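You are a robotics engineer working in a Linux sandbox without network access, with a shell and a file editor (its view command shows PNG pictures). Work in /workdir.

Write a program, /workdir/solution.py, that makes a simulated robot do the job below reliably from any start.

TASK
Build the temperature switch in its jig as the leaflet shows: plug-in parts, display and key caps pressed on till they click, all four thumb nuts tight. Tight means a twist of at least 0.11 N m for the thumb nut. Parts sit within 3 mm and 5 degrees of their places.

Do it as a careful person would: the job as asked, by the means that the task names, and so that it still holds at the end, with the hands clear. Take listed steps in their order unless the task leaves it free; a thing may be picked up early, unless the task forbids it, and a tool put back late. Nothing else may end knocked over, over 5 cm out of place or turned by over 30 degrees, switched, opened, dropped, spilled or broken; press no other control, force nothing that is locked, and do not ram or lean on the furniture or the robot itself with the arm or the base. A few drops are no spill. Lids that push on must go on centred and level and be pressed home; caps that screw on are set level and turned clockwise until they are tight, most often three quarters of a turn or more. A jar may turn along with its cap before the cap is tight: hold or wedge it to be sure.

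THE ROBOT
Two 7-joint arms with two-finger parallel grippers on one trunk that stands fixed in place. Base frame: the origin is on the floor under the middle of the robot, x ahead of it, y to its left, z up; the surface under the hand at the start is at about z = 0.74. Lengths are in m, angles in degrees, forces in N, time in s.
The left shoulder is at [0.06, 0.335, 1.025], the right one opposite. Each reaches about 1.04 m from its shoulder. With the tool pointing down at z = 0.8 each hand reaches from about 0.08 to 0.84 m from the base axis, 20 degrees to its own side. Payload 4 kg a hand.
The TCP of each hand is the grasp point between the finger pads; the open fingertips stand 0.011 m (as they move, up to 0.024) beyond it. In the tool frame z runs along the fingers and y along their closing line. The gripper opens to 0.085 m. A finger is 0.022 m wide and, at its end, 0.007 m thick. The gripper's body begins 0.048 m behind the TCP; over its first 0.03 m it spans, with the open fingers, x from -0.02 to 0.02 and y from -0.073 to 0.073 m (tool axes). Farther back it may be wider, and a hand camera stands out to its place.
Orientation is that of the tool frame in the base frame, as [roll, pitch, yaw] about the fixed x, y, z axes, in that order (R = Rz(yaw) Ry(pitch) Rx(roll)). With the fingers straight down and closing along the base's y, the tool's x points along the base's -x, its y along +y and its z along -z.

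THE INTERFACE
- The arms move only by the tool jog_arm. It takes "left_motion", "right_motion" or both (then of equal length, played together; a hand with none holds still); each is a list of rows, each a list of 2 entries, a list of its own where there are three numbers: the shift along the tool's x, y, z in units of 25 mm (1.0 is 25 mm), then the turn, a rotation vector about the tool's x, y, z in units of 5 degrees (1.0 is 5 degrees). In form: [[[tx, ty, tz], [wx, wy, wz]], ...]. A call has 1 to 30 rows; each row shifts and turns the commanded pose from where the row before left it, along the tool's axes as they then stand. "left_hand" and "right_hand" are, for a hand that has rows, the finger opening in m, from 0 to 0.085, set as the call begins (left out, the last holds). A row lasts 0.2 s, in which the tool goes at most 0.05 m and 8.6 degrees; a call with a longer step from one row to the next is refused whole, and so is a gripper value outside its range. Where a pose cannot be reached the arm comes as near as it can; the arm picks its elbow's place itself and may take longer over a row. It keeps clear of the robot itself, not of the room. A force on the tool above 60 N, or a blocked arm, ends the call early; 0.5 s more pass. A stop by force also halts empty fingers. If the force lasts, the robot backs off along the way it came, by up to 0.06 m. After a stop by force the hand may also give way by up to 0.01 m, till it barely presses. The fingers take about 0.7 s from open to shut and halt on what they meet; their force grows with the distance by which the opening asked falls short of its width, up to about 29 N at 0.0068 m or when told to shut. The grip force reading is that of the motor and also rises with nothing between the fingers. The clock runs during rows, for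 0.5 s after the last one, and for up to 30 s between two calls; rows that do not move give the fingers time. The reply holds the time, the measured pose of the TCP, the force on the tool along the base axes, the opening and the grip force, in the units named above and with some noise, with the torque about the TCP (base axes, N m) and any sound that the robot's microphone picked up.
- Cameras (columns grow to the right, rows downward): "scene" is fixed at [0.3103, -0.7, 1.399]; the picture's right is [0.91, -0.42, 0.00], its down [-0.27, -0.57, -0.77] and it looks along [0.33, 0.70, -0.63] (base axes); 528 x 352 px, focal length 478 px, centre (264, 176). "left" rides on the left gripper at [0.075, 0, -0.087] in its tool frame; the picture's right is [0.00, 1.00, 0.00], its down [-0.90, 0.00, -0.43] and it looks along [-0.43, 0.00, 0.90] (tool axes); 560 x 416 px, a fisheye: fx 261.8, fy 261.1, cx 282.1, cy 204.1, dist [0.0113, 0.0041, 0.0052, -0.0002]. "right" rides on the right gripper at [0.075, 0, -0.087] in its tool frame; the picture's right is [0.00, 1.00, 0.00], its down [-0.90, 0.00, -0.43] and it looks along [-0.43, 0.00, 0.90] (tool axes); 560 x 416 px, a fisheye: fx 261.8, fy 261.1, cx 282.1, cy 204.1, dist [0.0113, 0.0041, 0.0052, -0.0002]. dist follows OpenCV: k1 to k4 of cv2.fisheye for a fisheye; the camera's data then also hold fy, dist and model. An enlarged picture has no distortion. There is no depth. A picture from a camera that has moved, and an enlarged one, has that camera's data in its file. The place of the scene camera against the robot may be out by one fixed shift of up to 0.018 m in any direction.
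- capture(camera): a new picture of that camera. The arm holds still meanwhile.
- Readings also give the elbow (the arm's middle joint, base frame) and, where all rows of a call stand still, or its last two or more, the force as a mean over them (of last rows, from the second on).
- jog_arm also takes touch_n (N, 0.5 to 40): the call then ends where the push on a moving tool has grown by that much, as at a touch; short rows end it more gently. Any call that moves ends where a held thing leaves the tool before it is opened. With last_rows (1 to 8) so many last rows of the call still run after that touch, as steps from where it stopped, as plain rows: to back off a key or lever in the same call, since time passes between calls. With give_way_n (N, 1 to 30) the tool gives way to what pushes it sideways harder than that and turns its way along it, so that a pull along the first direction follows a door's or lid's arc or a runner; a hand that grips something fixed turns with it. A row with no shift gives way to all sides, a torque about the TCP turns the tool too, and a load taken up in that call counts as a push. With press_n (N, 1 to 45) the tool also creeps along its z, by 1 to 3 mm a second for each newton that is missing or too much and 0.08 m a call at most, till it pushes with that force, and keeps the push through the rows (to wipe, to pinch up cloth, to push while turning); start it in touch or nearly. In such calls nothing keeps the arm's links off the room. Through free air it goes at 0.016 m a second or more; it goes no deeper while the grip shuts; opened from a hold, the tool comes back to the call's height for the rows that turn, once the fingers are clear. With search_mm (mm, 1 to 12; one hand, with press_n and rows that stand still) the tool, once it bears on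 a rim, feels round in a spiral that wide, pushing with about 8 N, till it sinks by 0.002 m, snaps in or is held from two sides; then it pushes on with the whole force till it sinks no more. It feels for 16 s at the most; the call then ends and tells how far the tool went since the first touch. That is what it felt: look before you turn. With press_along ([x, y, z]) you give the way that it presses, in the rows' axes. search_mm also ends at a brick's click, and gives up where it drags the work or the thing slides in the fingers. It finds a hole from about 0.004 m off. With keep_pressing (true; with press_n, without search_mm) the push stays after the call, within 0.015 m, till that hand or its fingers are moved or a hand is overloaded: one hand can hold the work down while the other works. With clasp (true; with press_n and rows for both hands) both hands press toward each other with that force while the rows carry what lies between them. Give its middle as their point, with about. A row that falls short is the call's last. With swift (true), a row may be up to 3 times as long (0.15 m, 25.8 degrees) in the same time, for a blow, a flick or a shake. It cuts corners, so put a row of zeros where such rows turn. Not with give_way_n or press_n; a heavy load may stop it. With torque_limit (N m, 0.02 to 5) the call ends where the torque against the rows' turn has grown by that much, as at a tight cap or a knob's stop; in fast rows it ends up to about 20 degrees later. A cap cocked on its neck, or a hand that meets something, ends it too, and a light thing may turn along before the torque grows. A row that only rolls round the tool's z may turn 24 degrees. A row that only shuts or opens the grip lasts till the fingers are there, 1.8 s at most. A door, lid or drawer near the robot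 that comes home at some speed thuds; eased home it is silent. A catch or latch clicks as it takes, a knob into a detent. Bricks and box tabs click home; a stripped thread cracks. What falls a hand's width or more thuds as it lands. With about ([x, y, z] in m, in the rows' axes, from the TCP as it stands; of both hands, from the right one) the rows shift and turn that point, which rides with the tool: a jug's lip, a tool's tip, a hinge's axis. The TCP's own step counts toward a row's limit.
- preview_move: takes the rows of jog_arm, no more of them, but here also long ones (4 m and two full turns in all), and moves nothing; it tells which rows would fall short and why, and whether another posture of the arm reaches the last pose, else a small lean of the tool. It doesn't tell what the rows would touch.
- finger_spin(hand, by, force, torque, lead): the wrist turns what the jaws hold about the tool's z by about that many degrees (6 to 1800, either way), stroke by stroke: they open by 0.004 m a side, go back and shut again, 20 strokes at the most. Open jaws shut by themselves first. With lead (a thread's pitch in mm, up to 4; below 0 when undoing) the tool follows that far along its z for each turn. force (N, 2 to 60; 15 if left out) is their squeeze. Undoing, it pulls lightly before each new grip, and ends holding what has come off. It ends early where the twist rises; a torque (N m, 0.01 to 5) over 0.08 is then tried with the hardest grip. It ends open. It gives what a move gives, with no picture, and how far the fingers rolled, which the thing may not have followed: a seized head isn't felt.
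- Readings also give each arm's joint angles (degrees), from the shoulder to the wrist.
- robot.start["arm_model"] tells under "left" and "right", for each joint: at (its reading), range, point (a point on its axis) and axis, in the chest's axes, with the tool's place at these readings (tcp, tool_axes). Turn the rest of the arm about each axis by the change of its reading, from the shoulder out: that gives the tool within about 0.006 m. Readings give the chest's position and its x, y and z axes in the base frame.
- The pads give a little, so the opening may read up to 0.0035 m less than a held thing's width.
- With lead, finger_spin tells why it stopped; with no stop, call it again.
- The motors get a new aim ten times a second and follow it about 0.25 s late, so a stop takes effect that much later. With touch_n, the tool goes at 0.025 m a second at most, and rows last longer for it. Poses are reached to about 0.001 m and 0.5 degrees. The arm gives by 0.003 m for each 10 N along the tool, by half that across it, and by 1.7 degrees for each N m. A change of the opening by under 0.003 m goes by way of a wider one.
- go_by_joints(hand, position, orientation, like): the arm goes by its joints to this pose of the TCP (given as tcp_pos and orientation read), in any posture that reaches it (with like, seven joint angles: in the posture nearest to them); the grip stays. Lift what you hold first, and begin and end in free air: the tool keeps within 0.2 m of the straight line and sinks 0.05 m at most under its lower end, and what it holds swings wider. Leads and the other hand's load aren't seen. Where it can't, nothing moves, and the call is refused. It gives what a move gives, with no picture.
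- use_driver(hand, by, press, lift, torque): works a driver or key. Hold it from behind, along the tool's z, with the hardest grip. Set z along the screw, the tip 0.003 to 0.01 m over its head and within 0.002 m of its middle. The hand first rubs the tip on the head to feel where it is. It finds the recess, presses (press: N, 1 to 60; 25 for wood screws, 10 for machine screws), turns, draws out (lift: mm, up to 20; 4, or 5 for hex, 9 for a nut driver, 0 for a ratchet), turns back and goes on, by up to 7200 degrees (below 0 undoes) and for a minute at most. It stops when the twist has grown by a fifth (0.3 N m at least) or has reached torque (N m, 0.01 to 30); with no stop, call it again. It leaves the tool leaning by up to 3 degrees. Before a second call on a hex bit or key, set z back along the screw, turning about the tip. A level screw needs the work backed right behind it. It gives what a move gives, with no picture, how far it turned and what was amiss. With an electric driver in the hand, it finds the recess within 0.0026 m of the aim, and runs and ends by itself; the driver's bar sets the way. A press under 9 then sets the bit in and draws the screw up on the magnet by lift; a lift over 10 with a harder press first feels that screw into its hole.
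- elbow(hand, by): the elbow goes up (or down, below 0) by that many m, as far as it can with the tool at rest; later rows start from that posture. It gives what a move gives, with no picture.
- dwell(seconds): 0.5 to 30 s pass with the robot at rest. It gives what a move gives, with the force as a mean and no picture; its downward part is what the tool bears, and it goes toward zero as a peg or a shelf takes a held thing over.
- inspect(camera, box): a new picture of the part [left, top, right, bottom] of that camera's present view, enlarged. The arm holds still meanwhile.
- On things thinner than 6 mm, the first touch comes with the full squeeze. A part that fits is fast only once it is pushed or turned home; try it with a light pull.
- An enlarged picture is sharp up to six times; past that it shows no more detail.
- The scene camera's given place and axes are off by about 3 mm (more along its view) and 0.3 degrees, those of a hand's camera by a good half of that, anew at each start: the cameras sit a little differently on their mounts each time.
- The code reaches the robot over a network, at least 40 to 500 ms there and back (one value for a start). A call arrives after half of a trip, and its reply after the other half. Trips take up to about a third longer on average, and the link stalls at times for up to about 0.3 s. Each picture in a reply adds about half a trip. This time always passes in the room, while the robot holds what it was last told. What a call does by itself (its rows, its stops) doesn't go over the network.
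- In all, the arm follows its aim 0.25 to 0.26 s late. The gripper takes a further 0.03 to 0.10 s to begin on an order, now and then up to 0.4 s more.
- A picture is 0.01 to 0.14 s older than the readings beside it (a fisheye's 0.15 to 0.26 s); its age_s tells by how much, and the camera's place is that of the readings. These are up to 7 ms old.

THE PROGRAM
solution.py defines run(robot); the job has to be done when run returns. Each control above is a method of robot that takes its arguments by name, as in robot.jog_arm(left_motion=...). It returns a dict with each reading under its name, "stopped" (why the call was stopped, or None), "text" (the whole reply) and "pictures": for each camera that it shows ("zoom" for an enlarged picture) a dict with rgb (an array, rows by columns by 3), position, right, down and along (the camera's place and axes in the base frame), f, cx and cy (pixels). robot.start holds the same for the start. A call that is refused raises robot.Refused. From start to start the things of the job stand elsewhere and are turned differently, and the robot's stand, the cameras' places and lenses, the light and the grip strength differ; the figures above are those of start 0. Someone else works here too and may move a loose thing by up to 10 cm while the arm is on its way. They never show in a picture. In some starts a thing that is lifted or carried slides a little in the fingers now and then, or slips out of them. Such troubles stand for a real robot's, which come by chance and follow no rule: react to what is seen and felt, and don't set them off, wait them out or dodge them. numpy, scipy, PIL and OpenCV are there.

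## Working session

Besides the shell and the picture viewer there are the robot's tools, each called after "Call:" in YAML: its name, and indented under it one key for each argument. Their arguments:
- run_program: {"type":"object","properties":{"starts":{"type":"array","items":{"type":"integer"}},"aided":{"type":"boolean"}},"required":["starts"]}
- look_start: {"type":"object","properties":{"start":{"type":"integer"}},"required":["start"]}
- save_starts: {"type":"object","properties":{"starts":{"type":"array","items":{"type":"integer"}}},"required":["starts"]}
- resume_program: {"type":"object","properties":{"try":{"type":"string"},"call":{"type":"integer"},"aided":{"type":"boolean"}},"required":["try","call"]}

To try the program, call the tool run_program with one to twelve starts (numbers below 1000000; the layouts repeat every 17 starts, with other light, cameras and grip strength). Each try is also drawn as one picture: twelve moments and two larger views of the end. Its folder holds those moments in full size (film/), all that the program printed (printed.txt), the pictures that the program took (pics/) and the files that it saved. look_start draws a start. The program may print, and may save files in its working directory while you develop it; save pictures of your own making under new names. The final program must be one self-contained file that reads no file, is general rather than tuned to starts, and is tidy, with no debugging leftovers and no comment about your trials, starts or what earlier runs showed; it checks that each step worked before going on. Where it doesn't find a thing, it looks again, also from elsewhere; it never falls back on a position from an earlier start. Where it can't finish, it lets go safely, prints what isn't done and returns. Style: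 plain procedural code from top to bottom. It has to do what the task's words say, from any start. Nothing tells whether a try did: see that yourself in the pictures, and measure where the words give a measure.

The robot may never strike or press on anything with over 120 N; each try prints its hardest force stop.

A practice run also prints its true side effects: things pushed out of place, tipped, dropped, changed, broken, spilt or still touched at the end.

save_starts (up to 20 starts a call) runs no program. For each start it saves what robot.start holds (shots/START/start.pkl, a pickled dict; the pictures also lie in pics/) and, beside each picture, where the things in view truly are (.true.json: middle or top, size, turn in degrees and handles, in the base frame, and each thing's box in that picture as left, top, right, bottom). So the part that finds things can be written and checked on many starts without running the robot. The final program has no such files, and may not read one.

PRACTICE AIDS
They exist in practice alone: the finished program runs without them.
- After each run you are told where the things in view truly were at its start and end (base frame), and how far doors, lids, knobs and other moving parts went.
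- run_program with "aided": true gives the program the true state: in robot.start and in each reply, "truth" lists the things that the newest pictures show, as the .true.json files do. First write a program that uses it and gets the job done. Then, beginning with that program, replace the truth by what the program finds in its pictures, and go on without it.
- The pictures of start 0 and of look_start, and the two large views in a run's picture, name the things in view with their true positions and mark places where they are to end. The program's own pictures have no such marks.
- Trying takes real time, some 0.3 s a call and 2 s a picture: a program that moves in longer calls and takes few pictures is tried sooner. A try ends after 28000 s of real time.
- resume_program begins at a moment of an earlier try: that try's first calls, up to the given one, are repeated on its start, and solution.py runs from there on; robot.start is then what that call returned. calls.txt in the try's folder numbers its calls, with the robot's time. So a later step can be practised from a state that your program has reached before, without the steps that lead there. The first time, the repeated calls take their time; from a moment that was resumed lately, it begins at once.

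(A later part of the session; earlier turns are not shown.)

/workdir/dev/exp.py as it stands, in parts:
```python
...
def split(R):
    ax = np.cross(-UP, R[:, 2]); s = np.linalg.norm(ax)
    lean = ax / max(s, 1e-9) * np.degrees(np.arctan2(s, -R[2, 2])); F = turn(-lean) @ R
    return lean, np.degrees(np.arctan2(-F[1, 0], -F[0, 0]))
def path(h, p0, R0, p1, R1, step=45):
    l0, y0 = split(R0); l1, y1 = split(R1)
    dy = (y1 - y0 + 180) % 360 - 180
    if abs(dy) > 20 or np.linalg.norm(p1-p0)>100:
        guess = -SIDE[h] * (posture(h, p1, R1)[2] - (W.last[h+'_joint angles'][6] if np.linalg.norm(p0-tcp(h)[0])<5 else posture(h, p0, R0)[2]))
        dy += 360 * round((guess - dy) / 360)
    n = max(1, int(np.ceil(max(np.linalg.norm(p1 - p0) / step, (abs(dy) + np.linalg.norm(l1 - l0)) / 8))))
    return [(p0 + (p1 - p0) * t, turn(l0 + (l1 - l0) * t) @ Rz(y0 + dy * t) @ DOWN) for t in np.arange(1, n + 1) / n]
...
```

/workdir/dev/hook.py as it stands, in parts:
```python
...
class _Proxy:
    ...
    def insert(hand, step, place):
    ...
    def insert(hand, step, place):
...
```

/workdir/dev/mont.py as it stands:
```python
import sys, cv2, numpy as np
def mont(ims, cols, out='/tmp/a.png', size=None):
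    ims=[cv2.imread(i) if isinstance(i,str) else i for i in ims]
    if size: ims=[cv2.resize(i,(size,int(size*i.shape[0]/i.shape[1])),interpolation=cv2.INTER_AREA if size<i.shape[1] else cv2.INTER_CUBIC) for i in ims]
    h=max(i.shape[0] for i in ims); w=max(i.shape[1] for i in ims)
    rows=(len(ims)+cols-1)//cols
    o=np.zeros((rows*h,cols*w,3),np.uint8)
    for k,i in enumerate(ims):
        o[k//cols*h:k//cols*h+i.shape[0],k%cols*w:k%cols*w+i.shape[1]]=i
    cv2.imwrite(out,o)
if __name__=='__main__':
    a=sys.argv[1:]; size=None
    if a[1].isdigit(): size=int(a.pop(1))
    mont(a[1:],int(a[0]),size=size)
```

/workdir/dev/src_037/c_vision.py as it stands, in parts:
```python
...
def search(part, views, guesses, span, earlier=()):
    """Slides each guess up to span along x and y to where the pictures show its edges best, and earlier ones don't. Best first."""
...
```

```bash
cd /workdir; sed -n '/#37 /,$p' runs/038_start77/log.txt | cut -c1-260 | head -70; grep -v '^    #' runs/038_start74/log.txt | sed -n '/STEP 5/,$p' | cut -c1-230
```

```text
    #37 t82 l r23 {'left_hand': 0.0} [638.3 -78.9 843.2] lean [-0.2 -0.1] yaw 90.1 F[0.0, 0.2, 0.0] w0.0 j[85.9, 54.7]  
    #38 t86 l r10 {'touch_n': 5} [638.7 -79.2 784.6] lean [-0.2 -0.1] yaw 90.1 F[0.0, 0.3, -0.4] w0.0 j[78.4, 54.6]  
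    #39 t88 l r17 {'touch_n': 3} [638.5 -79.3 780.6] lean [-0.1 -0.1] yaw 90.1 F[0.1, 0.1, 1.3] w0.0 j[78.0, 54.6]  stopped in row 9 (left hand): TOUCH
  chart [3.1s] blu133(629,-358) blu475(765,-130) blu798(557,6) dar11876(812,77) dar124(494,452) dar125(619,158) dar13036(628,433) dar136(582,-4) dar185(569,16) dar198(630,20) dar224(714,20) dar362(619,159) dar470(587,500) dar7357(641,-81) gre200(710,-429) gre4
    #40 t95 l r13 {'left_hand': 85.0} [691.5   5.3 862.3] lean [-0.   0.2] yaw 90.1 F[-0.5, -0.4, 0.1] w85.4 j[91.7, 62.7]  
    #41 look
    #42 t98 l r9 {'left_hand': 85.0} [610.  -84.1 861.4] lean [-0.   0.2] yaw 90.1 F[-0.7, 0.0, 0.1] w85.4 j[83.0, 52.7]  
    #43 look
  set_up [8.8s] [639.98 -79.66 756.6 ] tilt 0.0 yaw -90.1 {'left': [-4.55, 4.87, -0.93, 0.61, 1.06, 0.21], 'right': [0.71, 2.3, -2.06, 0.11, 0.04, 0.21]}
STEP 0 power board call 43 t 98.0
    #44 t102 l r12 {'left_hand': 85.0} [696.2 158.6 862.3] lean [-0.   0.2] yaw 90.1 F[0.9, -0.7, 0.4] w85.4 j[75.9, 73.7]  
    #45 look
    #46 t105 l r9 {'left_hand': 85.0} [596.3  71.4 861.7] lean [0.1 0.1] yaw 89.7 F[-0.2, -0.6, -0.9] w85.4 j[64.5, 63.6]  
    #47 look
  identify [1.9s] ['power board'] 2v at [625.99  75.77 759.6 ] -> power board 0.76 [629.09  77.41 766.67] tilt 2.2 yaw -89.7
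  is_loose [0.0s] True 0.76 last 0.0
  examine [2.0s] power board -> power board [629.09  77.41 766.67] tilt 2.2 yaw -89.7 TRUE [('power board', [0.9, 2.6, -4.5], -90.0, 0)]
  choose_grasp [0.2s] left cost 5.5 direct gap 59 w 50.9 [629.63  77.86 784.78] lean [-1.4  1.7] yaw 90.3
    #48 t109 l r4 {'left_hand': 58.9} [631.1  79.3 841.2] lean [-1.3  1.7] yaw 90.5 F[-0.2, -0.7, -0.8] w59.0 j[68.2, 66.3]  
    #49 t112 l r9 {'touch_n': 5} [630.7  78.5 809.6] lean [-1.3  1.7] yaw 90.5 F[0.7, 0.3, -1.1] w59.0 j[64.2, 66.2]  
    #50 look
  pick_up [0.1s] False share 0.39 
    #51 t114 l r7  [632.4  80.5 842.3] lean [-1.4  1.6] yaw 90.5 F[-1.6, -0.6, 0.1] w59.0 j[68.2, 66.3]  
    #52 t117 l r9 {'left_hand': 85.0} [700.6 161.9 863. ] lean [0.  0.1] yaw 89.8 F[1.0, -0.4, -0.1] w85.3 j[76.3, 74.6]  
    #53 look
    #54 t120 l r9 {'left_hand': 85.0} [599.1  72.3 863.4] lean [0.  0.1] yaw 89.8 F[-0.4, 1.1, -1.0] w85.3 j[65.0, 63.9]  
    #55 look
  identify [1.1s] ['power board'] 2v at [629.11  77.43 767.47] -> power board 0.63 [629.46  78.18 765.39] tilt 1.2 yaw -89.7
  is_loose [0.0s] True 0.63 last 0.0
  examine [1.2s] power board -> power board [629.53  78.09 765.61] tilt 0.0 yaw -89.7 TRUE [('power board', [0.5, 1.9, -3.4], -90.0, 0)]
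  choose_grasp [0.3s] right cost 32.0 direct gap 59 w 50.9 [629.53  78.09 783.73] lean [-0.  0.] yaw -89.7
    #56 t125 l r16  [ 429.6  400.8 1020.5] lean [-0.1  0. ] yaw 89.8 F[0.9, 0.8, 0.2] w85.3 j[70.0, 101.6]  
    #57 t130 r r16 {'right_hand': 58.9} [629.1  80.  838.8] lean [-0.2  0.2] yaw -89.7 F[-0.1, -0.7, -0.4] w59.3 j[85.0, 49.3]  
    #58 t132 r r9 {'touch_n': 5} [630.  77. 806.] lean [-0.2  0.2] yaw -89.7 F[0.4, 0.2, -0.4] w59.3 j[80.4, 48.9]  
    #59 look
  pick_up [0.1s] False share 0.2 
    #60 t135 r r7  [629.3  77.8 840.4] lean [-0.2  0.2] yaw -89.7 F[-0.7, -0.3, 0.3] w59.3 j[84.8, 49.4]  
    #61 t140 r r20  [ 430.2 -399.6 1019.4] lean [-0.  -0.1] yaw -90.1 F[0.9, 0.3, 0.1] w59.3 j[69.9, 94.7]  
    #62 t143 l r15 {'left_hand': 85.0} [699.6 163.6 861.5] lean [-0.1 -0.1] yaw 89.9 F[-0.3, -1.2, 0.6] w85.3 j[75.5, 75.6]  
    #63 look
    #64 t146 l r9 {'left_hand': 85.0} [600.5  74.5 863.5] lean [-0.1 -0.1] yaw 89.9 F[-0.4, 0.0, 0.0] w85.3 j[64.8, 65.4]  
    #65 look
  identify [1.6s] ['power board'] 2v at [629.53  78.09 766.41] -> power board 0.72 [629.12  77.41 766.96] tilt 2.5 yaw -89.7
  is_loose [0.0s] True 0.72 last 0.0
  examine [1.6s] power board -> power board [629.12  77.41 766.96] tilt 2.5 yaw -89.7 TRUE [('power board', [0.8, 2.6, -4.8], -90.0, 0)]
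  choose_grasp [0.3s] left cost 62.7 FETCH up [0. 0. 1.] gap 60 w 50.9 [629.65 109.91 786.27] lean [-1.5  2. ] yaw 90.3
    #66 t150 l r5 {'left_hand': 59.9} [631.6 111.4 840.9] lean [-1.5  1.9] yaw 90.3 F[-0.1, -0.5, -0.4] w60.4 j[66.5, 70.7]  
    #67 t153 l r9 {'touch_n': 5} [630.1 110.5 810. ] lean [-1.5  1.9] yaw 90.3 F[-0.8, -0.8, 0.2] w60.4 j[62.5, 70.6]  
    #68 look
  pick_up [0.1s] False share 0.34 
    #69 t156 l r6  [631.5 111.3 841.6] lean [-1.5  1.8] yaw 90.3 F[-0.7, 0.7, 0.7] w60.4 j[66.4, 70.5]  
    #70 t158 l r8 {'left_hand': 85.0} [699.5 162.3 861.2] lean [-0.2 -0. ] yaw 90.0 F[-0.1, 0.0, -0.1] w85.3 j[75.6, 75.5]  
    #71 look
    #72 t161 l r9 {'left_hand': 85.0} [598.5  72.1 861.8] lean [-0.2  0.1] yaw 90.0 F[-0.5, 0.7, 0.6] w85.3 j[64.7, 65.4]  
    #73 look
  identify [1.7s] ['power board'] 2v at [629.15  77.43 767.76] -> power board 0.73 [628.96  77.58 766.66] tilt 2.5 yaw -89.7
  is_loose [0.0s] True 0.73 last 0.0
  examine [1.7s] power board -> power board [628.96  77.58 766.66] tilt 2.5 yaw -89.7 TRUE [('power board', [1.0, 2.4, -4.5], -90.0, 0)]
  choose_grasp [0.3s] left cost 66.1 FETCH up [0. 0. 1.] gap 60 w 50.9 [629.81  46.02 786.13] lean [-1.3  2.1] yaw 90.2
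    #74 t165 l r5 {'left_hand': 59.9} [632.   47.2 840.1] lean [-1.2  2. ] yaw 90.4 F[0.2, 0.8, 0.0] w60.3 j[71.1, 65.3]  
    #75 t168 l r9 {'touch_n': 5} [631.5  47.4 810.3] lean [-1.2  2. ] yaw 90.4 F[-0.8, 0.7, 0.7] w60.3 j[67.3, 65.4]  
    #76 look
Traceback (most recent call last):
  File "solution.py", line 1598, in run
    else: _run(robot)
          ~~~~^^^^^^^
  File "solution.py", line 1489, in run
    build(to_do)
    ~~~~~^^^^^^^
  File "solution.py", line 1478, in build
STEP 5 pillar call 220 t 466.9
  identify [0.4s] ['pillar'] 2v at [542.77 -39.24 770.6 ] -> pillar 0.76 [542.31 -37.81 751.17] tilt 0.9 yaw -136.4
  is_loose [0.0s] True 0.76 last 0.0
  examine [0.5s] pillar -> pillar [542.38 -38.08 750.6 ] tilt 0.0 yaw -86.0 TRUE [('board pillar', [0.6, 0.1, 0.4], -138.0, 0)]
  choose_grasp [0.1s] left cost 0.0 direct gap 18 w 10.0 [542.38 -38.08 786.56] lean [0. 0.] yaw 124.0
  pick_up [0.1s] True share 0.91 [ 0.12  0.   35.75] tilt 180.0 yaw 0.0
  measure_in_hand [0.2s] True [-0.92  0.08 35.75] tilt 180.0 yaw 0.0 agree 0.81 TRUE [('board pillar', [-0.6, 0.6, -0.1], -127.0, 0)]
  insert [0.2s] True clicked False err [ 0.5  -0.67  0.35]
  check_assembly [0.2s] pillar True share 0.71  TRUE [('board pillar', [0.7, -0.4, 0.8], -127.0, 0)] | studs [ 0.54 -0.08] | power board [1.09 0.23]
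END 5 pillar True
STEP 6 pillar call 245 t 507.3
  identify [0.3s] ['pillar'] 2v at [778.22  97.21 770.6 ] -> pillar 0.91 [777.43  97.18 750.62] tilt 0.6 yaw -12.9
  is_loose [0.0s] True 0.91 last 0.0
  examine [0.4s] pillar -> pillar [777.27  97.21 750.6 ] tilt 0.0 yaw -39.4 TRUE [('board pillar', [0.7, -0.2, 0.4], -117.0, 0)]
  choose_grasp [2.4s] left cost 48.0 FETCH up [0. 0. 1.] gap 19 w 10.0 [771.83  98.11 780.85] lean [ -2.6 -15.8] yaw 170.6
  pick_up [0.0s] True share 0.91 [-3.34  0.   30.75] tilt 164.0 yaw 31.0
  choose_spot [1.7s] [517.37 -35.44 781.08] lean [-13.9  -8. ] yaw 120.0 rise 0.0
  identify [0.3s] ['pillar'] 2v at [520.55 -39.96 761.61] -> pillar 0.92 [520.28 -40.45 772.59] tilt 179.9 yaw 176.8
  is_loose [0.0s] True 0.92 last 0.0
  examine [0.4s] pillar -> pillar [520.28 -40.46 750.6 ] tilt 0.0 yaw 179.0 TRUE [('board pillar', [0.7, 0.5, 0.4], -168.0, 0)]
  choose_grasp [0.1s] left cost 0.0 direct gap 18 w 10.0 [520.28 -40.46 786.56] lean [-0. -0.] yaw 119.0
  pick_up [0.0s] True share 0.92 [ 0.28  0.   35.38] tilt 180.0 yaw 0.0
  measure_in_hand [0.1s] True [ 0.33  0.21 35.38] tilt 180.0 yaw 0.0 agree 0.83 TRUE [('board pillar', [0.2, 0.1, -0.5], -154.0, 0)]
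  insert [0.2s] True clicked False err [ 0.12 -0.17  0.32]
  check_assembly [0.2s] pillar True share 0.82  TRUE [('board pillar', [0.3, 0.3, 0.8], -154.0, 0)] | studs [ 0.12 -0.32] | power board [ 0.6 -0. ]
END 6 pillar True
STEP 7 pillar call 280 t 580.1
```

```bash
cd /workdir; python3 - <<'E'
import sys; sys.path.insert(0,'dev')
from lib import *
L=[l.split() for l in open('runs/037_start74/calls.txt')]
ins=[l for l in L if l[3]=='inspect']
F=sorted(glob.glob('runs/037_start74/pics/*_zoom.png'),key=lambda f:int(os.path.basename(f).split('_')[0]))
m={l[0]:os.path.basename(f)[:3] for l,f in zip(ins,F)}
last=0
for l in L:
    n=int(l[0]); t=float(l[1])
    if 235<n<320: print(n,round(t-last,1),l[3][:3],m.get(l[0],''),end=' | ')
    last=t
mont([f'runs/037_start74/pics/{n}_zoom.png' for n in (287,300,302,331,340,352)],3,size=560)
E
cat runs/037_start74/pics/331_zoom.json; grep -n "STEP 6" -A45 runs/038_start74/log.txt | tail -22 | cut -c1-220
```

```text
236 0.1 ins 277 | 237 2.5 jog  | 238 0.2 ins 279 | 239 2.7 jog  | 240 2.7 jog  | 241 0.1 ins 282 | 242 2.3 jog  | 243 1.5 jog  | 244 1.4 jog  | 245 2.8 jog  | 246 0.3 ins 287 | 247 2.2 jog  | 248 1.3 jog  | 249 1.2 jog  | 250 1.2 jog  | 251 1.3 jog  | 252 1.2 jog  | 253 1.2 jog  | 254 4.0 jog  | 255 1.0 jog  | 256 2.0 jog  | 257 3.1 jog  | 258 0.1 ins 300 | 259 2.5 jog  | 260 0.2 ins 302 | 261 3.2 jog  | 262 0.1 ins 304 | 263 2.5 jog  | 264 0.1 ins 306 | 265 7.7 jog  | 266 3.0 jog  | 267 0.1 ins 310 | 268 2.3 jog  | 269 1.9 jog  | 270 1.4 jog  | 271 5.9 jog  | 272 3.2 jog  | 273 2.7 jog  | 274 1.6 jog  | 275 2.3 jog  | 276 3.4 jog  | 277 0.2 ins 320 | 278 2.5 jog  | 279 0.1 ins 322 | 280 2.7 jog  | 281 2.7 jog  | 282 0.1 ins 326 | 283 2.4 jog  | 284 1.4 jog  | 285 1.4 jog  | 286 3.3 jog  | 287 0.1 ins 331 | 288 2.2 jog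  | 289 1.2 jog  | 290 1.3 jog  | 291 1.2 jog  | 292 3.5 jog  | 293 17.2 jog  | 294 3.9 jog  | 295 0.1 ins 340 | 296 2.3 jog  | 297 1.2 jog  | 298 1.2 jog  | 299 1.2 jog  | 300 1.3 jog  | 301 1.2 jog  | 302 1.2 jog  | 303 3.8 jog  | 304 17.2 jog  | 305 3.9 jog  | 306 0.1 ins 352 | 307 2.2 jog  | 308 1.3 jog  | 309 1.2 jog  | 310 1.2 jog  | 311 1.3 jog  | 312 1.2 jog  | 313 1.2 jog  | 314 1.9 jog  | 315 17.2 jog  | 316 2.6 jog  | 317 4.5 jog  | 318 3.0 jog  | 319 2.5 jog  | {"position": [0.6229, 0.068, 0.9381], "right": [-0.7072, -0.707, -0.0032], "down": [-0.6399, 0.6382, 0.4281], "along": [-0.3007, 0.3048, -0.9038], "f": 1442.1, "cx": 283.3, "cy": 56.3, "age_s": 0.188}354-    #263 t550 l r9 {'left_hand': 85.0} [489.9 -45.8 862.6] lean [ 0.1 -0.3] yaw 90.1 F[0.7, -0.3, -1.1] w85.1 j[63.7, 32.8]  
355-    #264 look
356-  identify [0.3s] ['pillar'] 2v at [520.55 -39.96 761.61] -> pillar 0.92 [520.28 -40.45 772.59] tilt 179.9 yaw 176.8
357-  is_loose [0.0s] True 0.92 last 0.0
358-  examine [0.4s] pillar -> pillar [520.28 -40.46 750.6 ] tilt 0.0 yaw 179.0 TRUE [('board pillar', [0.7, 0.5, 0.4], -168.0, 0)]
359-  choose_grasp [0.1s] left cost 0.0 direct gap 18 w 10.0 [520.28 -40.46 786.56] lean [-0. -0.] yaw 119.0
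360-    #265 t553 l r7 {'left_hand': 18.0} [519.8 -40.1 841.2] lean [-0.2  0.1] yaw 118.9 F[-0.6, 0.9, 0.2] w18.0 j[62.4, 11.0]  
361-    #266 t555 l r9 {'touch_n': 5} [519.1 -40.3 810.8] lean [-0.2  0.1] yaw 118.9 F[0.7, -0.4, -0.8] w18.0 j[58.7, 10.4]  
362-    #267 look
363-    #268 t558 l r8 {'touch_n': 4} [519.9 -40.3 786. ] lean [-0.2  0.1] yaw 118.9 F[0.0, 0.8, 0.3] w18.0 j[55.8, 10.1]  
364-    #269 t559 l r3 {'left_hand': 0.0} [520.2 -39.9 786.4] lean [ 0.1 -0. ] yaw 118.9 F[0.3, -0.2, 0.6] w9.5 j[56.1, 9.9]  
365-    #270 t561 l r4  [520.3 -40.5 791.9] lean [ 0.1 -0. ] yaw 118.9 F[-1.0, 0.6, 0.4] w9.5 j[56.8, 10.0]  
366-  pick_up [0.0s] True share 0.92 [ 0.28  0.   35.38] tilt 180.0 yaw 0.0
367-    #271 t564 l r13  [568.7 121.2 852.9] lean [ 0.2 -0.1] yaw 135.0 F[0.0, 0.0, -0.2] w9.5 j[58.3, 11.6]  
368-    #272 look
369-  measure_in_hand [0.1s] True [ 0.33  0.21 35.38] tilt 180.0 yaw 0.0 agree 0.83 TRUE [('board pillar', [0.2, 0.1, -0.5], -154.0, 0)]
370-    #273 t566 l r8 {'touch_n': 4} [569.2 121.7 840.7] lean [0.2 0.1] yaw 135.0 F[-0.3, 0.2, -0.1] w9.5 j[56.8, 11.5]  
371-    #274 t570 l r16 {'touch_n': 4} [569.2 121.5 798.9] lean [ 0.1 -0. ] yaw 135.0 F[0.9, -0.7, -0.9] w9.5 j[51.5, 10.6]  stopped in row 16 (left hand): TOUCH
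372-  insert [0.2s] True clicked False err [ 0.12 -0.17  0.32]
373-    #275 t572 l r2 {'left_hand': 14.5} [569.2 121.5 798.8] lean [0.2 0.1] yaw 135.0 F[-0.1, -0.3, 0.4] w14.5 j[51.5, 10.6]  
374-    #276 t574 l r7  [568.8 121.8 841.1] lean [ 0.1 -0. ] yaw 135.0 F[-0.8, 0.7, 0.5] w14.5 j[56.8, 11.6]  
375-    #277 t578 l r13 {'left_hand': 85.0} [660.1 155.1 862.5] lean [0.1 0. ] yaw 90.1 F[-0.2, 0.7, 0.4] w85.2 j[71.8, 60.4]  
```

View /tmp/a.png

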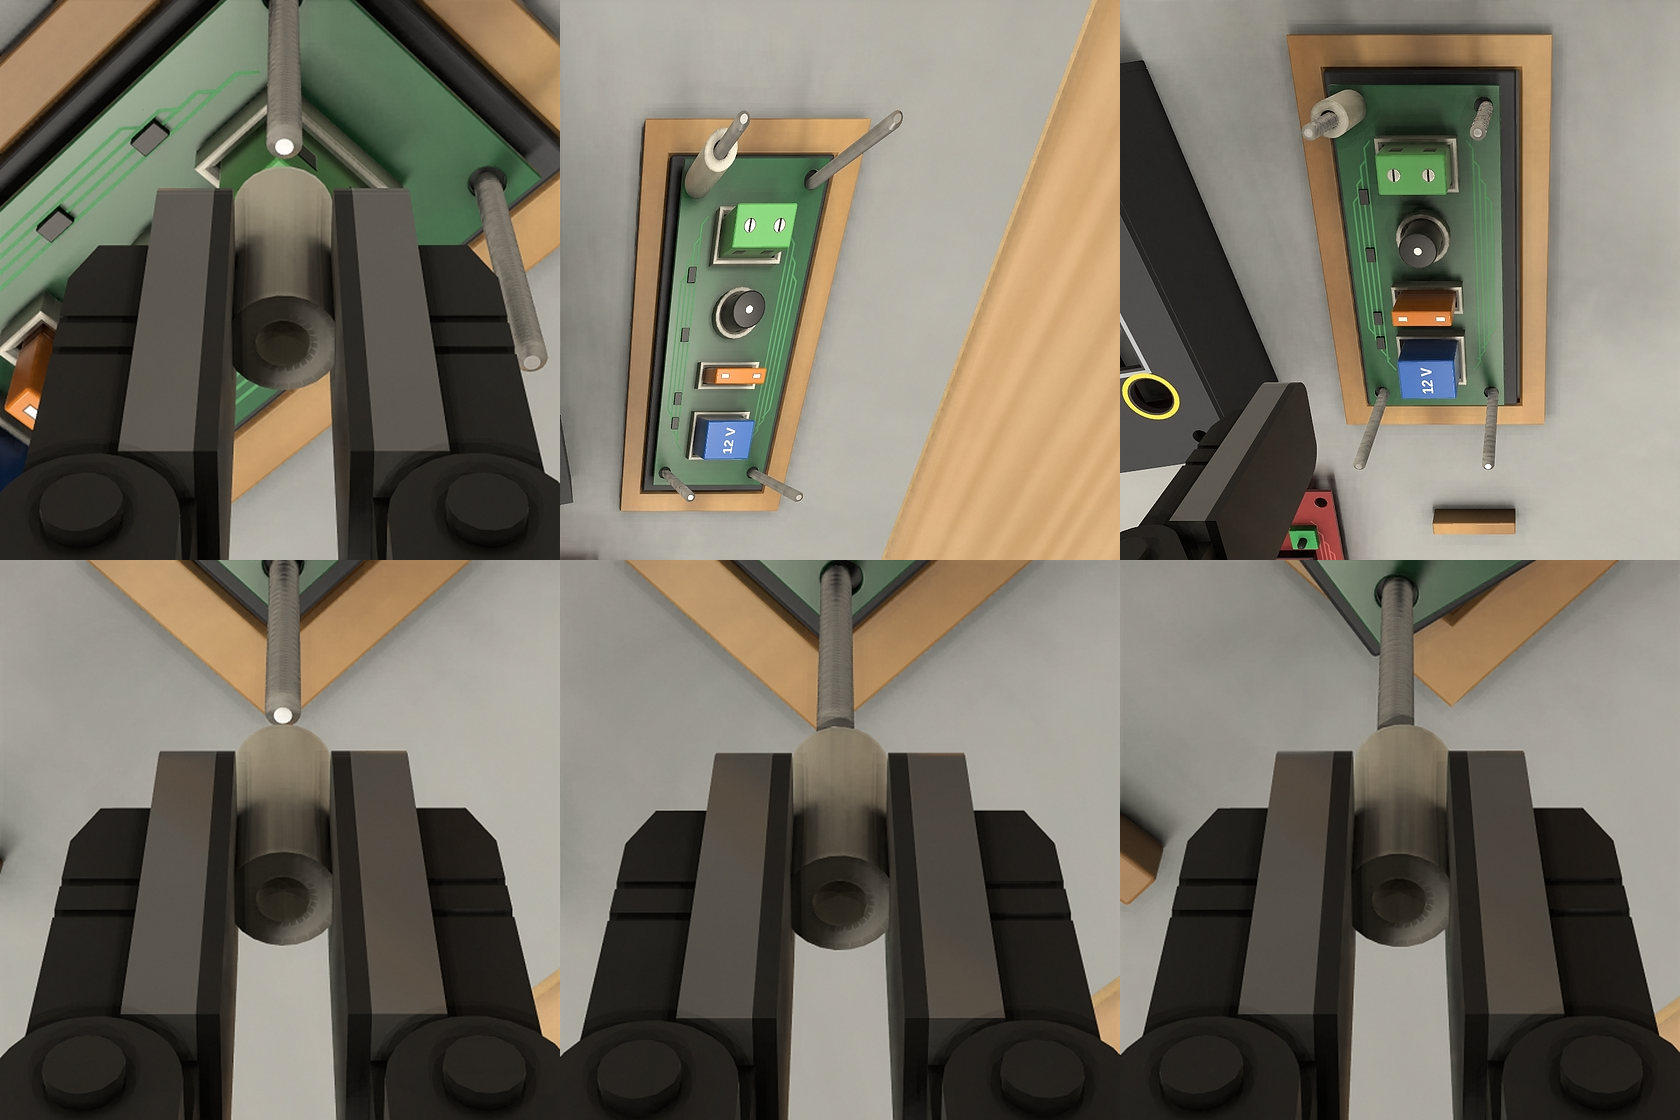

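```bash
cd /workdir; cat > solution.py <<'E'
STILL=[[0,0,0],[0,0,0]]
def run(robot):
    def show(tag,r): print(tag,r['left_tcp_pos'],r['left_orientation'],r['left_ft_force'],r['left_torque'],r['left_opening'],r.get('stopped'))
    show('start',robot.start)
    show('dwell',robot.dwell(seconds=0.5))
    robot.inspect(camera='left',box=[200,150,364,314])
    show('press',robot.jog_arm(left_motion=[STILL]*5,press_n=9))
    show('press',robot.jog_arm(left_motion=[STILL]*5,press_n=9))
    show('open',robot.jog_arm(left_motion=[STILL]*2,left_hand=0.0145))
    show('up',robot.jog_arm(left_motion=[[[0,0,-0.4],[0,0,0]]]*5+[STILL]*3))
    r=robot.inspect(camera='left',box=[200,100,364,264])
    print([(t['name'],t['centre'],t.get('tilt')) for t in r['truth']])
E
python3 - <<'E'
import glob,re
for f in sorted(glob.glob('/workdir/runs/0[23]*/log.txt')):
    L=open(f).read().splitlines(); step=''
    for i,l in enumerate(L):
        if l.startswith('STEP'): step=' '.join(l.split()[1:3])
        if 'search_mm' in l and not re.match(r'(1[6-9]) ',step):
            z=lambda s: re.search(r'\[\s*(-?[\d.]+)\s+(-?[\d.]+)\s+(-?[\d.]+)\s*\] lean',s)
            prev=[p for p in L[i-4:i] if p.startswith('    #') and z(p)]
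            nxt=next((p for p in L[i+1:i+30] if p.startswith('  insert')),'')
            t=lambda s:int(re.search(r' t(\d+)',s).group(1))
            print(f.split('/')[3],step,'z',[z(p).group(3) for p in prev[-2:]],'->',z(l).group(3),f'{t(l)-t(prev[-1])}s',l.split('] ')[-1][-70:],'|',nxt[15:70])
E
```

```text
021_start11 4 relay z ['800.5', '798.8'] -> 794.5 2s  row 4 (left hand): it sank and bears again, or is held from two sides |  True clicked True err [0.8  0.54 1.08]
021_start2 4 relay z ['801.6', '798.2'] -> 794.5 3s  row 4 (left hand): it sank and bears again, or is held from two sides |  True clicked True err [ 0.05 -0.23  0.59]
021_start4 5 pillar z ['841.7', '837.'] -> 798.8 5s row 4 (right hand): it sank and bears again, or is held from two sides |  True clicked False err [ 0.07  0.76 -0.76]
021_start7 8 pillar z ['840.3', '837.3'] -> 799.2 10s row 4 (right hand): it sank and bears again, or is held from two sides |  True clicked False err [-0.89 -0.84 -0.16]
022_start34 6 pillar z ['839.9', '836.9'] -> 798.5 5s row 4 (right hand): it sank and bears again, or is held from two sides |  True clicked False err [ 0.    0.77 -0.13]
022_start34 8 pillar z ['841.2', '838.'] -> 800.2 12s row 4 (right hand): it sank and bears again, or is held from two sides |  True clicked False err [-1.01 -2.14  0.25]
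022_start43 5 pillar z ['841.7', '837.8'] -> 799.7 10s row 4 (right hand): it sank and bears again, or is held from two sides |  True clicked False err [-1.23 -0.69 -0.26]
022_start43 12 blue z ['825.5', '822.4'] -> 818.8 4s row 4 (right hand): it sank and bears again, or is held from two sides |  True clicked True err [-0.92 -0.54 -0.7 ]
023_start35 5 pillar z ['841.4', '836.3'] -> 798.8 9s  row 4 (left hand): it sank and bears again, or is held from two sides |  True clicked False err [-0.57  1.11 -0.34]
023_start35 7 pillar z ['843.1', '837.6'] -> 800. 20s the left tool went since the first touch': [0.0011, 0.0012, -0.0002]}  |  True clicked False err [ 1.19  0.37 -0.25]
023_start46 4 relay z ['802.1', '798.3'] -> 794.4 2s  row 4 (left hand): it sank and bears again, or is held from two sides |  True clicked True err [-0.41 -0.39  0.45]
023_start48 12 blue z ['824.8', '820.9'] -> 819.7 5s  row 4 (left hand): it sank and bears again, or is held from two sides |  True clicked True err [1.87 1.32 0.93]
023_start49 8 pillar z ['841.2', '837.9'] -> 800. 9s  row 4 (left hand): it sank and bears again, or is held from two sides |  True clicked False err [-1.51  0.65  0.11]
024_start13 6 pillar z ['839.8', '800.2'] -> 800.1 10s row 4 (right hand): it sank and bears again, or is held from two sides |  False clicked False err [-2.56  1.68 54.19]
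024_start13 6 pillar z ['840.8', '839.8'] -> 800.1 7s row 4 (right hand): it sank and bears again, or is held from two sides |  False clicked False err [-2.56  1.68 54.19]
024_start13 6 pillar z ['840.7', '839.7'] -> 800.1 6s row 4 (right hand): it sank and bears again, or is held from two sides |  False clicked False err [-2.56  1.68 54.19]
024_start13 6 pillar z ['841.2', '838.5'] -> 799.2 13s row 4 (right hand): it sank and bears again, or is held from two sides |  True clicked False err [-2.35 -0.77 -0.02]
024_start4 2 buzzer z ['801.9', '798.3'] -> 794.7 2s  row 4 (left hand): it sank and bears again, or is held from two sides |  True clicked True err [-0.09 -0.1   0.16]
024_start4 4 relay z ['802.1', '799.6'] -> 799.1 17s {'the left tool went since the first touch': [0.0032, 0.0019, 0.0]}  |  True clicked True err [-0.29  3.27 -0.18]
024_start4 4 relay z ['800.9', '799.6'] -> 794.4 9s  row 4 (left hand): it sank and bears again, or is held from two sides |  True clicked True err [-0.29  3.27 -0.18]
024_start4 5 pillar z ['840.9', '837.8'] -> 799.4 5s row 4 (right hand): it sank and bears again, or is held from two sides |  True clicked False err [-0.12  0.37  0.05]
024_start4 6 pillar z ['841.2', '838.6'] -> 799.8 6s row 4 (right hand): it sank and bears again, or is held from two sides |  True clicked False err [-0.01 -1.64  0.02]
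024_start4 7 pillar z ['840.9', '836.7'] -> 799. 12s row 4 (right hand): it sank and bears again, or is held from two sides |  True clicked False err [-0.32 -0.51 -0.57]
024_start4 8 pillar z ['840.5', '837.3'] -> 798.8 4s row 4 (right hand): it sank and bears again, or is held from two sides |  True clicked False err [ 1.17 -0.37 -0.53]
033_start53 1 connector z ['801.4', '799.4'] -> 794.6 5s row 4 (right hand): it sank and bears again, or is held from two sides |  True clicked True err [-2.14  0.9   0.51]
033_start53 5 pillar z ['840.1', '836.5'] -> 798.2 19s the left tool went since the first touch': [0.0014, 0.0009, -0.0006]}  |  True clicked False err [ 2.03 -0.22 -1.05]
033_start53 15 cover z ['847.8', '806.8'] -> 799.8 3s  row 4 (left hand): it sank and bears again, or is held from two sides |  True clicked False err [ 0.26 -1.65  0.47]
033_start55 6 pillar z ['841.2', '837.3'] -> 798.8 20s e right tool went since the first touch': [0.0012, -0.0011, -0.0001]}  |  True clicked False err [ 0.35 -1.22 -0.94]
033_start55 8 pillar z ['840.7', '837.9'] -> 799.3 10s row 4 (right hand): it sank and bears again, or is held from two sides |  True clicked False err [-1.16 -0.36  0.5 ]
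033_start57 12 blue z ['824.5', '821.8'] -> 820.8 7s row 4 (right hand): it sank and bears again, or is held from two sides |  True clicked True err [2.05 0.66 1.96]
033_start58 4 relay z ['800.6', '798.9'] -> 794.5 2s  row 4 (left hand): it sank and bears again, or is held from two sides |  True clicked True err [-0.08 -0.21  0.41]
033_start59 4 relay z ['801.2', '798.6'] -> 794.3 2s  row 4 (left hand): it sank and bears again, or is held from two sides |  True clicked True err [1.56 0.34 0.28]
033_start59 6 pillar z ['839.8', '837.5'] -> 798.6 4s row 4 (right hand): it sank and bears again, or is held from two sides |  True clicked False err [ 0.51  0.97 -0.72]
033_start59 7 pillar z ['841.4', '836.3'] -> 798.1 5s row 4 (right hand): it sank and bears again, or is held from two sides |  True clicked False err [ 0.22 -0.41 -1.63]
033_start59 14 display z ['822.5', '821.'] -> 817.3 3s row 4 (right hand): it sank and bears again, or is held from two sides |  True clicked True err [0.   0.06 0.86]
033_start64 14 display z ['823.3', '821.'] -> 817.2 3s row 4 (right hand): it sank and bears again, or is held from two sides |  True clicked True err [ 1.05 -0.05  0.36]
034_start1 4 relay z ['802.', '798.6'] -> 795.1 2s  row 4 (left hand): it sank and bears again, or is held from two sides |  True clicked True err [0.57 0.65 0.45]
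034_start1 8 pillar z ['841.4', '836.9'] -> 799.2 13s row 4 (right hand): it sank and bears again, or is held from two sides |  True clicked False err [-2.73 -1.32 -0.45]
034_start13 5 pillar z ['839.6', '799.6'] -> 799.6 17s {'the left tool went since the first touch': [0.0015, -0.001, 0.0]}  |  True clicked False err [ 0.58 -0.2   0.95]
034_start13 7 pillar z ['841.', '837.6'] -> 798.9 5s  row 4 (left hand): it sank and bears again, or is held from two sides |  True clicked False err [ 0.26  0.09 -0.24]
034_start13 8 pillar z ['840.9', '836.5'] -> 798.9 11s row 4 (right hand): it sank and bears again, or is held from two sides |  True clicked False err [-2.42 -0.55 -0.36]
034_start35 2 buzzer z ['801.3', '798.3'] -> 794.6 2s row 4 (right hand): it sank and bears again, or is held from two sides |  True clicked True err [0.95 0.72 0.08]
034_start35 7 pillar z ['840.6', '837.8'] -> 799.3 4s  row 4 (left hand): it sank and bears again, or is held from two sides |  True clicked False err [ 0.58  0.4  -0.35]
034_start46 1 connector z ['800.8', '797.5'] -> 794. 2s  row 4 (left hand): it sank and bears again, or is held from two sides |  True clicked True err [ 0.37 -0.35  0.55]
034_start46 2 buzzer z ['801.1', '797.6'] -> 794.5 3s  row 4 (left hand): it sank and bears again, or is held from two sides |  True clicked True err [-0.41  0.34  0.93]
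034_start49 1 connector z ['801.3', '798.1'] -> 793.9 2s row 4 (right hand): it sank and bears again, or is held from two sides |  True clicked True err [0.33 0.51 0.65]
034_start8 4 relay z ['801.5', '799.1'] -> 795. 2s  row 4 (left hand): it sank and bears again, or is held from two sides |  True clicked True err [ 0.71 -0.4   0.45]
034_start8 8 pillar z ['841.4', '837.8'] -> 799.4 4s row 4 (right hand): it sank and bears again, or is held from two sides |  True clicked False err [ 0.6   0.34 -0.16]
034_start9 15 cover z ['847.2', '807.'] -> 799.2 18s {'the right tool went since the first touch': [-0.0017, 0.0, 0.0]}  |  True clicked False err [-1.29 -0.53 -0.12]
035_start1 4 relay z ['802.5', '800.2'] -> 796.3 2s  row 4 (left hand): it sank and bears again, or is held from two sides |  True clicked True err [-0.38 -0.39  1.71]
035_start10 8 pillar z ['841.5', '836.9'] -> 799.4 11s row 4 (right hand): it sank and bears again, or is held from two sides |  True clicked False err [ 0.17 -0.86 -0.19]
035_start10 11 yellow z ['825.1', '822.'] -> 818.9 5s row 4 (right hand): it sank and bears again, or is held from two sides |  True clicked True err [ 1.35  1.52 -0.2 ]
035_start13 7 pillar z ['840.', '836.7'] -> 798.3 9s  row 4 (left hand): it sank and bears again, or is held from two sides |  True clicked False err [-1.29  1.02 -0.54]
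035_start35 1 connector z ['802.1', '798.1'] -> 794.2 2s  row 4 (left hand): it sank and bears again, or is held from two sides |  True clicked True err [ 0.21 -0.17 -0.44]
035_start35 4 relay z ['802.7', '799.3'] -> 794.6 9s  row 4 (left hand): it sank and bears again, or is held from two sides |  True clicked True err [-2.87  3.01 -1.06]
035_start35 8 pillar z ['841.3', '837.5'] -> 799.8 10s  row 4 (left hand): it sank and bears again, or is held from two sides |  True clicked False err [-2.51  0.88  0.5 ]
035_start35 15 cover z ['846.8', '804.7'] -> 798.7 18s e right tool went since the first touch': [-0.0013, 0.0008, -0.0001]}  |  True clicked False err [-0.81  1.08  0.03]
035_start46 4 relay z ['802.3', '798.6'] -> 793.9 3s  row 4 (left hand): it sank and bears again, or is held from two sides |  True clicked True err [ 0.09  0.43 -1.06]
035_start46 6 pillar z ['841.4', '837.4'] -> 799.3 5s  row 4 (left hand): it sank and bears again, or is held from two sides |  True clicked False err [-0.34 -0.28 -0.69]
```

Call:
resume_program:
  try: "037_start74"
  call: 292
  aided: true

```text
start 74: the program ran to its end; ended at 602 s after 7 calls; force stops 0; side effects: none; picture: runs/039_start74/film.png
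truly, at the start (base frame, m): power board middle [0.58, 0.23, 0.763], turned -90.0 degrees; board pillar middle [0.778, 0.097, 0.762], turned -117.0 degrees; board pillar middle [0.543, -0.038, 0.762], turned -138.0 degrees; board pillar middle [0.767, 0.01, 0.762], turned 145.0 degrees; board pillar middle [0.598, -0.223, 0.762], turned -24.0 degrees; display board middle [0.664, 0.23, 0.765], turned -90.0 degrees; case cover middle [0.695, 0.071, 0.771], turned 100.0 degrees; plug-in relay middle [0.81, 0.343, 0.748], turned 12.0 degrees; blade fuse middle [0.494, 0.176, 0.76], turned -157.0 degrees; buzzer middle [0.764, 0.146, 0.758], turned 155.0 degrees; output connector middle [0.793, 0.051, 0.759], turned -138.0 degrees; display module middle [0.811, -0.219, 0.752], turned 129.0 degrees; key cap middle [0.737, -0.164, 0.757], turned -163.0 degrees; key cap middle [0.779, -0.265, 0.757], turned -82.0 degrees; key cap middle [0.705, -0.21, 0.757], turned 44.0 degrees; key cap middle [0.689, -0.245, 0.757], turned 69.0 degrees
truly, at the end (base frame, m): power board middle [0.591, 0.07, 0.765], turned -90.0 degrees; board pillar middle [0.569, 0.122, 0.775], turned -152.0 degrees; board pillar middle [0.611, 0.018, 0.775], turned -129.0 degrees; board pillar middle [0.767, 0.01, 0.762], turned 145.0 degrees; board pillar middle [0.598, -0.223, 0.762], turned -24.0 degrees; display board middle [0.664, 0.23, 0.765], turned -90.0 degrees; case cover middle [0.695, 0.071, 0.771], turned 100.0 degrees; plug-in relay middle [0.591, 0.105, 0.772], turned -89.0 degrees; blade fuse middle [0.591, 0.081, 0.773], turned 90.0 degrees; buzzer middle [0.591, 0.059, 0.771], turned 126.0 degrees; output connector middle [0.591, 0.035, 0.772], turned -90.0 degrees; display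 module middle [0.811, -0.219, 0.752], turned 129.0 degrees; key cap middle [0.737, -0.164, 0.757], turned -163.0 degrees; key cap middle [0.779, -0.265, 0.757], turned -82.0 degrees; key cap middle [0.705, -0.21, 0.757], turned 44.0 degrees; key cap middle [0.689, -0.245, 0.757], turned 69.0 degrees
start [0.5689, 0.1222, 0.8006] [179.9, 0.0, -45.1] [0.1, 0.1, 0.1] [-0.01, 0.02, -0.01] 0.0098 stopped in row 14 (left hand): the force on the tool changed by as much as was asked; the commanded pose now lies on the row's line, as far along as the tool got
dwell [0.569, 0.1221, 0.8006] [179.9, 0.0, -45.1] [0.6, 0.3, 0.2] [-0.01, 0.03, 0.01] 0.0098 None
press [0.5694, 0.1219, 0.8005] [-180.0, -0.1, -45.1] [-2.0, 2.0, 10.6] [0.08, 0.11, -0.03] 0.0098 None
press [0.5695, 0.1217, 0.8004] [-179.9, -0.1, -45.1] [-1.4, 1.5, 9.8] [0.04, 0.08, -0.03] 0.0098 None
open [0.5695, 0.1217, 0.8004] [179.9, 0.0, -45.1] [-0.5, -1.2, -0.4] [0.0, 0.01, 0.0] 0.0141 None
up [0.569, 0.1227, 0.8448] [179.9, 0.0, -45.1] [-0.1, 0.2, -0.1] [0.01, 0.01, -0.01] 0.0141 None
[('power board', [0.591, 0.07, 0.765], 0), ('board pillar', [0.569, 0.122, 0.775], 0), ('board pillar', [0.611, 0.018, 0.775], 0), ('board pillar', [0.767, 0.01, 0.762], 0), ('board pillar', [0.598, -0.223, 0.762], 0), ('display board', [0.664, 0.23, 0.765], 0), ('case cover', [0.695, 0.071, 0.771], 0), ('plug-in relay', [0.591, 0.105, 0.772], 0), ('blade fuse', [0.591, 0.081, 0.773], 0), ('buzzer', [0.591, 0.059, 0.771], 0), ('output connector', [0.591, 0.035, 0.772], 0), ('display module', [0.811, -0.219, 0.752], 17), ('key cap', [0.737, -0.164, 0.757], 0), ('key cap', [0.779, -0.265, 0.757], 0), ('key cap', [0.705, -0.21, 0.757], 0), ('key cap', [0.689, -0.245, 0.757], 0)]
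```

```bash
cd /workdir; cp dev/final_037.py solution.py; cat dev/recal.py; nproc; python3 - <<'E'
import glob,re,collections,numpy as np
D=collections.defaultdict(list)
for f in sorted(glob.glob('/workdir/runs/0[23]*/log.txt')):
    for l in open(f):
        if l.startswith('STEP'): step=l.split()[2]+('B' if 'board' in l else '')
        if l.startswith('  insert') and '] True' in l:
            D[step].append(float(l.split('err')[1].strip(' []\n').split()[2]))
for k,v in D.items(): print(k,len(v),np.percentile(v,[0,5,50,95,100]).round(2))
for f in sorted(glob.glob('/workdir/runs/0[23]*/log.txt')):
    for l in open(f):
        if l.startswith('  set_up') and f>'/workdir/runs/033': print(f.split('/')[3],l[15:].strip())
E
grep -v '^    #' runs/038_start77/log.txt | head -8 | cut -c1-200
```

```text
from lib import *
def recal(R):
    """redo the calibration of an 017 run in the new frame"""
    R.state(0); n0=pickle.load(gzip.open(f'{R.dir}/state0.pkl.gz'))[0]
    cast=S.cast; reset(); S.cast=cast
    ns=[n for n in R.pics if n<=n0][8:]
    views=[R.view(n) for n in ns]
    up=S.jig.copy(); up[2,3]=757
    S.jig=fit(MODELS['jig'],views,up,FLAT,(5,4,3,2,1.2,.8,.5,.4,.3),calibrate=True); S.mat=751
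    return dict(S.mount),S.jig
2
powerB 50 [-0.24 -0.12  0.15  0.53  0.85]
connector 45 [-0.44 -0.25  0.38  1.23  3.67]
buzzer 45 [-0.37 -0.1   0.47  1.27  3.59]
fuse 45 [-0.56 -0.39  0.29  0.98  1.3 ]
relay 45 [-1.06 -0.25  0.45  1.15  1.71]
pillar 178 [-1.63 -0.72 -0.15  0.54  0.95]
displayB 39 [-0.41 -0.15  0.21  0.72  0.76]
green 37 [-1.22 -1.11 -0.62 -0.11  0.17]
yellow 36 [-1.13 -0.99 -0.5  -0.07  0.19]
blue 35 [-1.21 -1.02 -0.55  0.37  1.96]
red 33 [-1.16 -1.08 -0.72 -0.14  0.02]
display 32 [-0.66 -0.38  0.29  1.11  2.85]
cover 31 [-0.12  0.04  0.35  0.72  0.83]
nut 119 [0.82 1.85 3.68 4.06 4.37]
033_start53 [590.4   69.94 756.7 ] tilt 0.0 yaw -90.0 {'left': [-0.36, 0.2, -0.25, 0.06, 0.07, -0.05], 'right': [-0.05, 3.29, 1.9, -0.1, -0.03, 0.05]}
033_start55 [590.04 -29.55 756.8 ] tilt 0.0 yaw -90.0 {'left': [-0.23, -0.59, -2.09, -0.05, -0.12, 0.11], 'right': [-1.79, 0.64, -4.3, -0.12, 0.17, 0.13]}
033_start56 [589.76 -79.64 756.9 ] tilt 0.0 yaw -89.9 {'left': [0.2, -0.63, 0.6, 0.01, 0.03, -0.01], 'right': [0.28, -1.95, -2.76, -0.25, -0.1, -0.19]}
033_start57 [589.93  70.24 756.8 ] tilt 0.0 yaw -89.9 {'left': [0.84, 1.75, -0.25, -0.01, -0.13, -0.08], 'right': [-1.67, 0.16, -2.76, -0.11, -0.11, -0.02]}
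033_start58 [590.34 -30.01 756.7 ] tilt 0.0 yaw -90.0 {'left': [-0.91, -0.85, 1.42, -0.17, -0.04, -0.03], 'right': [-0.53, 0.65, -0.71, 0.11, -0.08, -0.09]}
033_start59 [590.11 -29.8  756.6 ] tilt 0.0 yaw -89.9 {'left': [0.16, 0.47, 0.97, 0.03, -0.08, -0.05], 'right': [1.11, 0.65, -3.34, -0.07, -0.01, 0.03]}
033_start62 [589.97  70.23 756.9 ] tilt 0.0 yaw -89.9 {'left': [-0.02, 2.67, -2.71, 0.02, 0.19, -0.08], 'right': [-1.58, 0.35, -0.78, 0.09, 0.1, -0.21]}
033_start64 [590.06  20.36 756.8 ] tilt 0.0 yaw -90.0 {'left': [0.48, 1.4, 4.7, 0.04, -0.03, -0.07], 'right': [-2.16, -1.22, -5.31, -0.1, -0.03, 0.07]}
034_start1 [590.21  70.1  756.8 ] tilt 0.0 yaw -90.0 {'left': [-2.28, 0.34, -0.71, 0.02, 0.23, -0.08], 'right': [-1.43, 0.39, -0.43, 0.02, -0.16, 0.14]}
034_start10 [590.04 -79.98 756.9 ] tilt 0.0 yaw -90.0 {'left': [0.69, 0.14, 1.98, -0.23, -0.05, -0.27], 'right': [1.79, -0.0, -2.45, -0.08, -0.0, -0.17]}
034_start13 [590.19  19.81 756.6 ] tilt 0.0 yaw -90.0 {'left': [1.81, -1.03, 3.57, -0.04, -0.26, 0.03], 'right': [0.78, 0.4, -0.59, 0.05, 0.16, -0.14]}
034_start35 [590.12  69.88 756.9 ] tilt 0.0 yaw -90.0 {'left': [-1.85, 0.5, -2.17, -0.11, 0.03, -0.07], 'right': [0.86, 1.83, -2.31, -0.1, -0.1, -0.05]}
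034_start46 [590.31  70.34 756.7 ] tilt 0.0 yaw -90.0 {'left': [-0.68, 0.09, -1.76, 0.08, 0.12, 0.11], 'right': [-0.64, 2.08, -0.02, -0.14, 0.02, 0.15]}
034_start49 [589.93  69.92 756.6 ] tilt 0.0 yaw -89.9 {'left': [0.06, -0.94, -1.27, 0.0, 0.05, -0.06], 'right': [-0.04, 0.89, 2.61, 0.04, -0.22, -0.11]}
034_start8 [590.05 -30.07 756.9 ] tilt 0.0 yaw -90.0 {'left': [-1.32, 0.82, -0.01, 0.07, 0.05, -0.11], 'right': [1.24, 0.82, -1.07, 0.07, -0.05, 0.2]}
034_start9 [639.92 -79.86 756.8 ] tilt 0.0 yaw -90.0 {'left': [-1.04, 0.93, 3.33, -0.0, 0.2, 0.09], 'right': [1.52, 1.88, -1.43, 0.05, 0.15, 0.11]}
035_start1 [590.2   70.17 756.9 ] tilt 0.0 yaw -90.1 {'left': [-2.2, 0.28, -0.98, -0.02, 0.19, -0.03], 'right': [-1.4, 0.07, -0.69, -0.09, -0.19, 0.15]}
035_start10 [590.19 -80.04 756.8 ] tilt 0.0 yaw -90.0 {'left': [0.45, 0.47, 2.26, -0.1, -0.03, -0.21], 'right': [1.65, 0.22, -2.62, -0.02, 0.03, -0.13]}
035_start13 [590.18  19.83 756.7 ] tilt 0.0 yaw -90.0 {'left': [1.77, -1.25, 3.67, -0.09, -0.24, 0.09], 'right': [0.87, 0.29, -0.7, 0.01, 0.12, -0.11]}
035_start35 [590.2   70.01 756.9 ] tilt 0.0 yaw -90.0 {'left': [-2.47, 0.35, -2.15, -0.13, 0.15, -0.08], 'right': [1.05, 1.53, -2.45, -0.15, -0.18, -0.0]}
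035_start46 [590.28  70.28 756.8 ] tilt 0.0 yaw -89.9 {'left': [-0.69, 0.0, -1.85, 0.06, 0.13, 0.05], 'right': [-0.7, 1.87, -0.04, -0.21, 0.06, 0.12]}
035_start49 [589.89  69.92 756.9 ] tilt 0.0 yaw -90.0 {'left': [-0.02, -0.89, -1.4, -0.01, 0.08, -0.02], 'right': [-0.04, 0.74, 2.27, -0.05, -0.27, -0.03]}
035_start8 [590.01 -30.1  756.9 ] tilt 0.0 yaw -90.0 {'left': [-1.33, 0.25, -0.02, -0.08, 0.05, -0.1], 'right': [1.56, 0.39, -1.24, -0.08, -0.1, 0.12]}
035_start9 [640.02 -79.86 756.7 ] tilt 0.0 yaw -90.0 {'left': [-0.42, 1.28, 3.44, 0.11, 0.07, 0.03], 'right': [1.22, 1.59, -1.31, 0.04, 0.26, 0.06]}
038_start74 [589.81  69.95 756.6 ] tilt 0.0 yaw -89.9 {'left': [0.01, -0.17, -1.74, 0.02, 0.04, 0.11], 'right': [-1.92, 1.34, -2.91, 0.08, -0.11, 0.11]}
038_start77 [639.98 -79.66 756.6 ] tilt 0.0 yaw -90.1 {'left': [-4.55, 4.87, -0.93, 0.61, 1.06, 0.21], 'right': [0.71, 2.3, -2.06, 0.11, 0.04, 0.21]}
  chart [3.1s] blu131(628,-357) blu462(762,-129) blu768(560,8) dar113(622,156) dar11918(814,76) dar12869(630,433) dar134(581,-5) dar179(713,19) dar189(573,16) dar238(631,20) dar340(867,499) dar356(621
  identify [1.6s] ['jig', 'cover'] 2v at [639.36 -80.22 760.  ] -> jig 0.81 [638.89 -78.9  753.75] tilt 0.3 yaw -89.8
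  is_loose [0.0s] True 0.81 last 0.14
  examine [1.7s] jig -> jig [638.93 -78.88 753.72] tilt 0.0 yaw -89.8
  chart [3.1s] blu133(629,-358) blu475(765,-130) blu798(557,6) dar11876(812,77) dar124(494,452) dar125(619,158) dar13036(628,433) dar136(582,-4) dar185(569,16) dar198(630,20) dar224(714,20) dar362(619
  set_up [8.8s] [639.98 -79.66 756.6 ] tilt 0.0 yaw -90.1 {'left': [-4.55, 4.87, -0.93, 0.61, 1.06, 0.21], 'right': [0.71, 2.3, -2.06, 0.11, 0.04, 0.21]}
STEP 0 power board call 43 t 98.0
  identify [1.9s] ['power board'] 2v at [625.99  75.77 759.6 ] -> power board 0.76 [629.09  77.41 766.67] tilt 2.2 yaw -89.7
```

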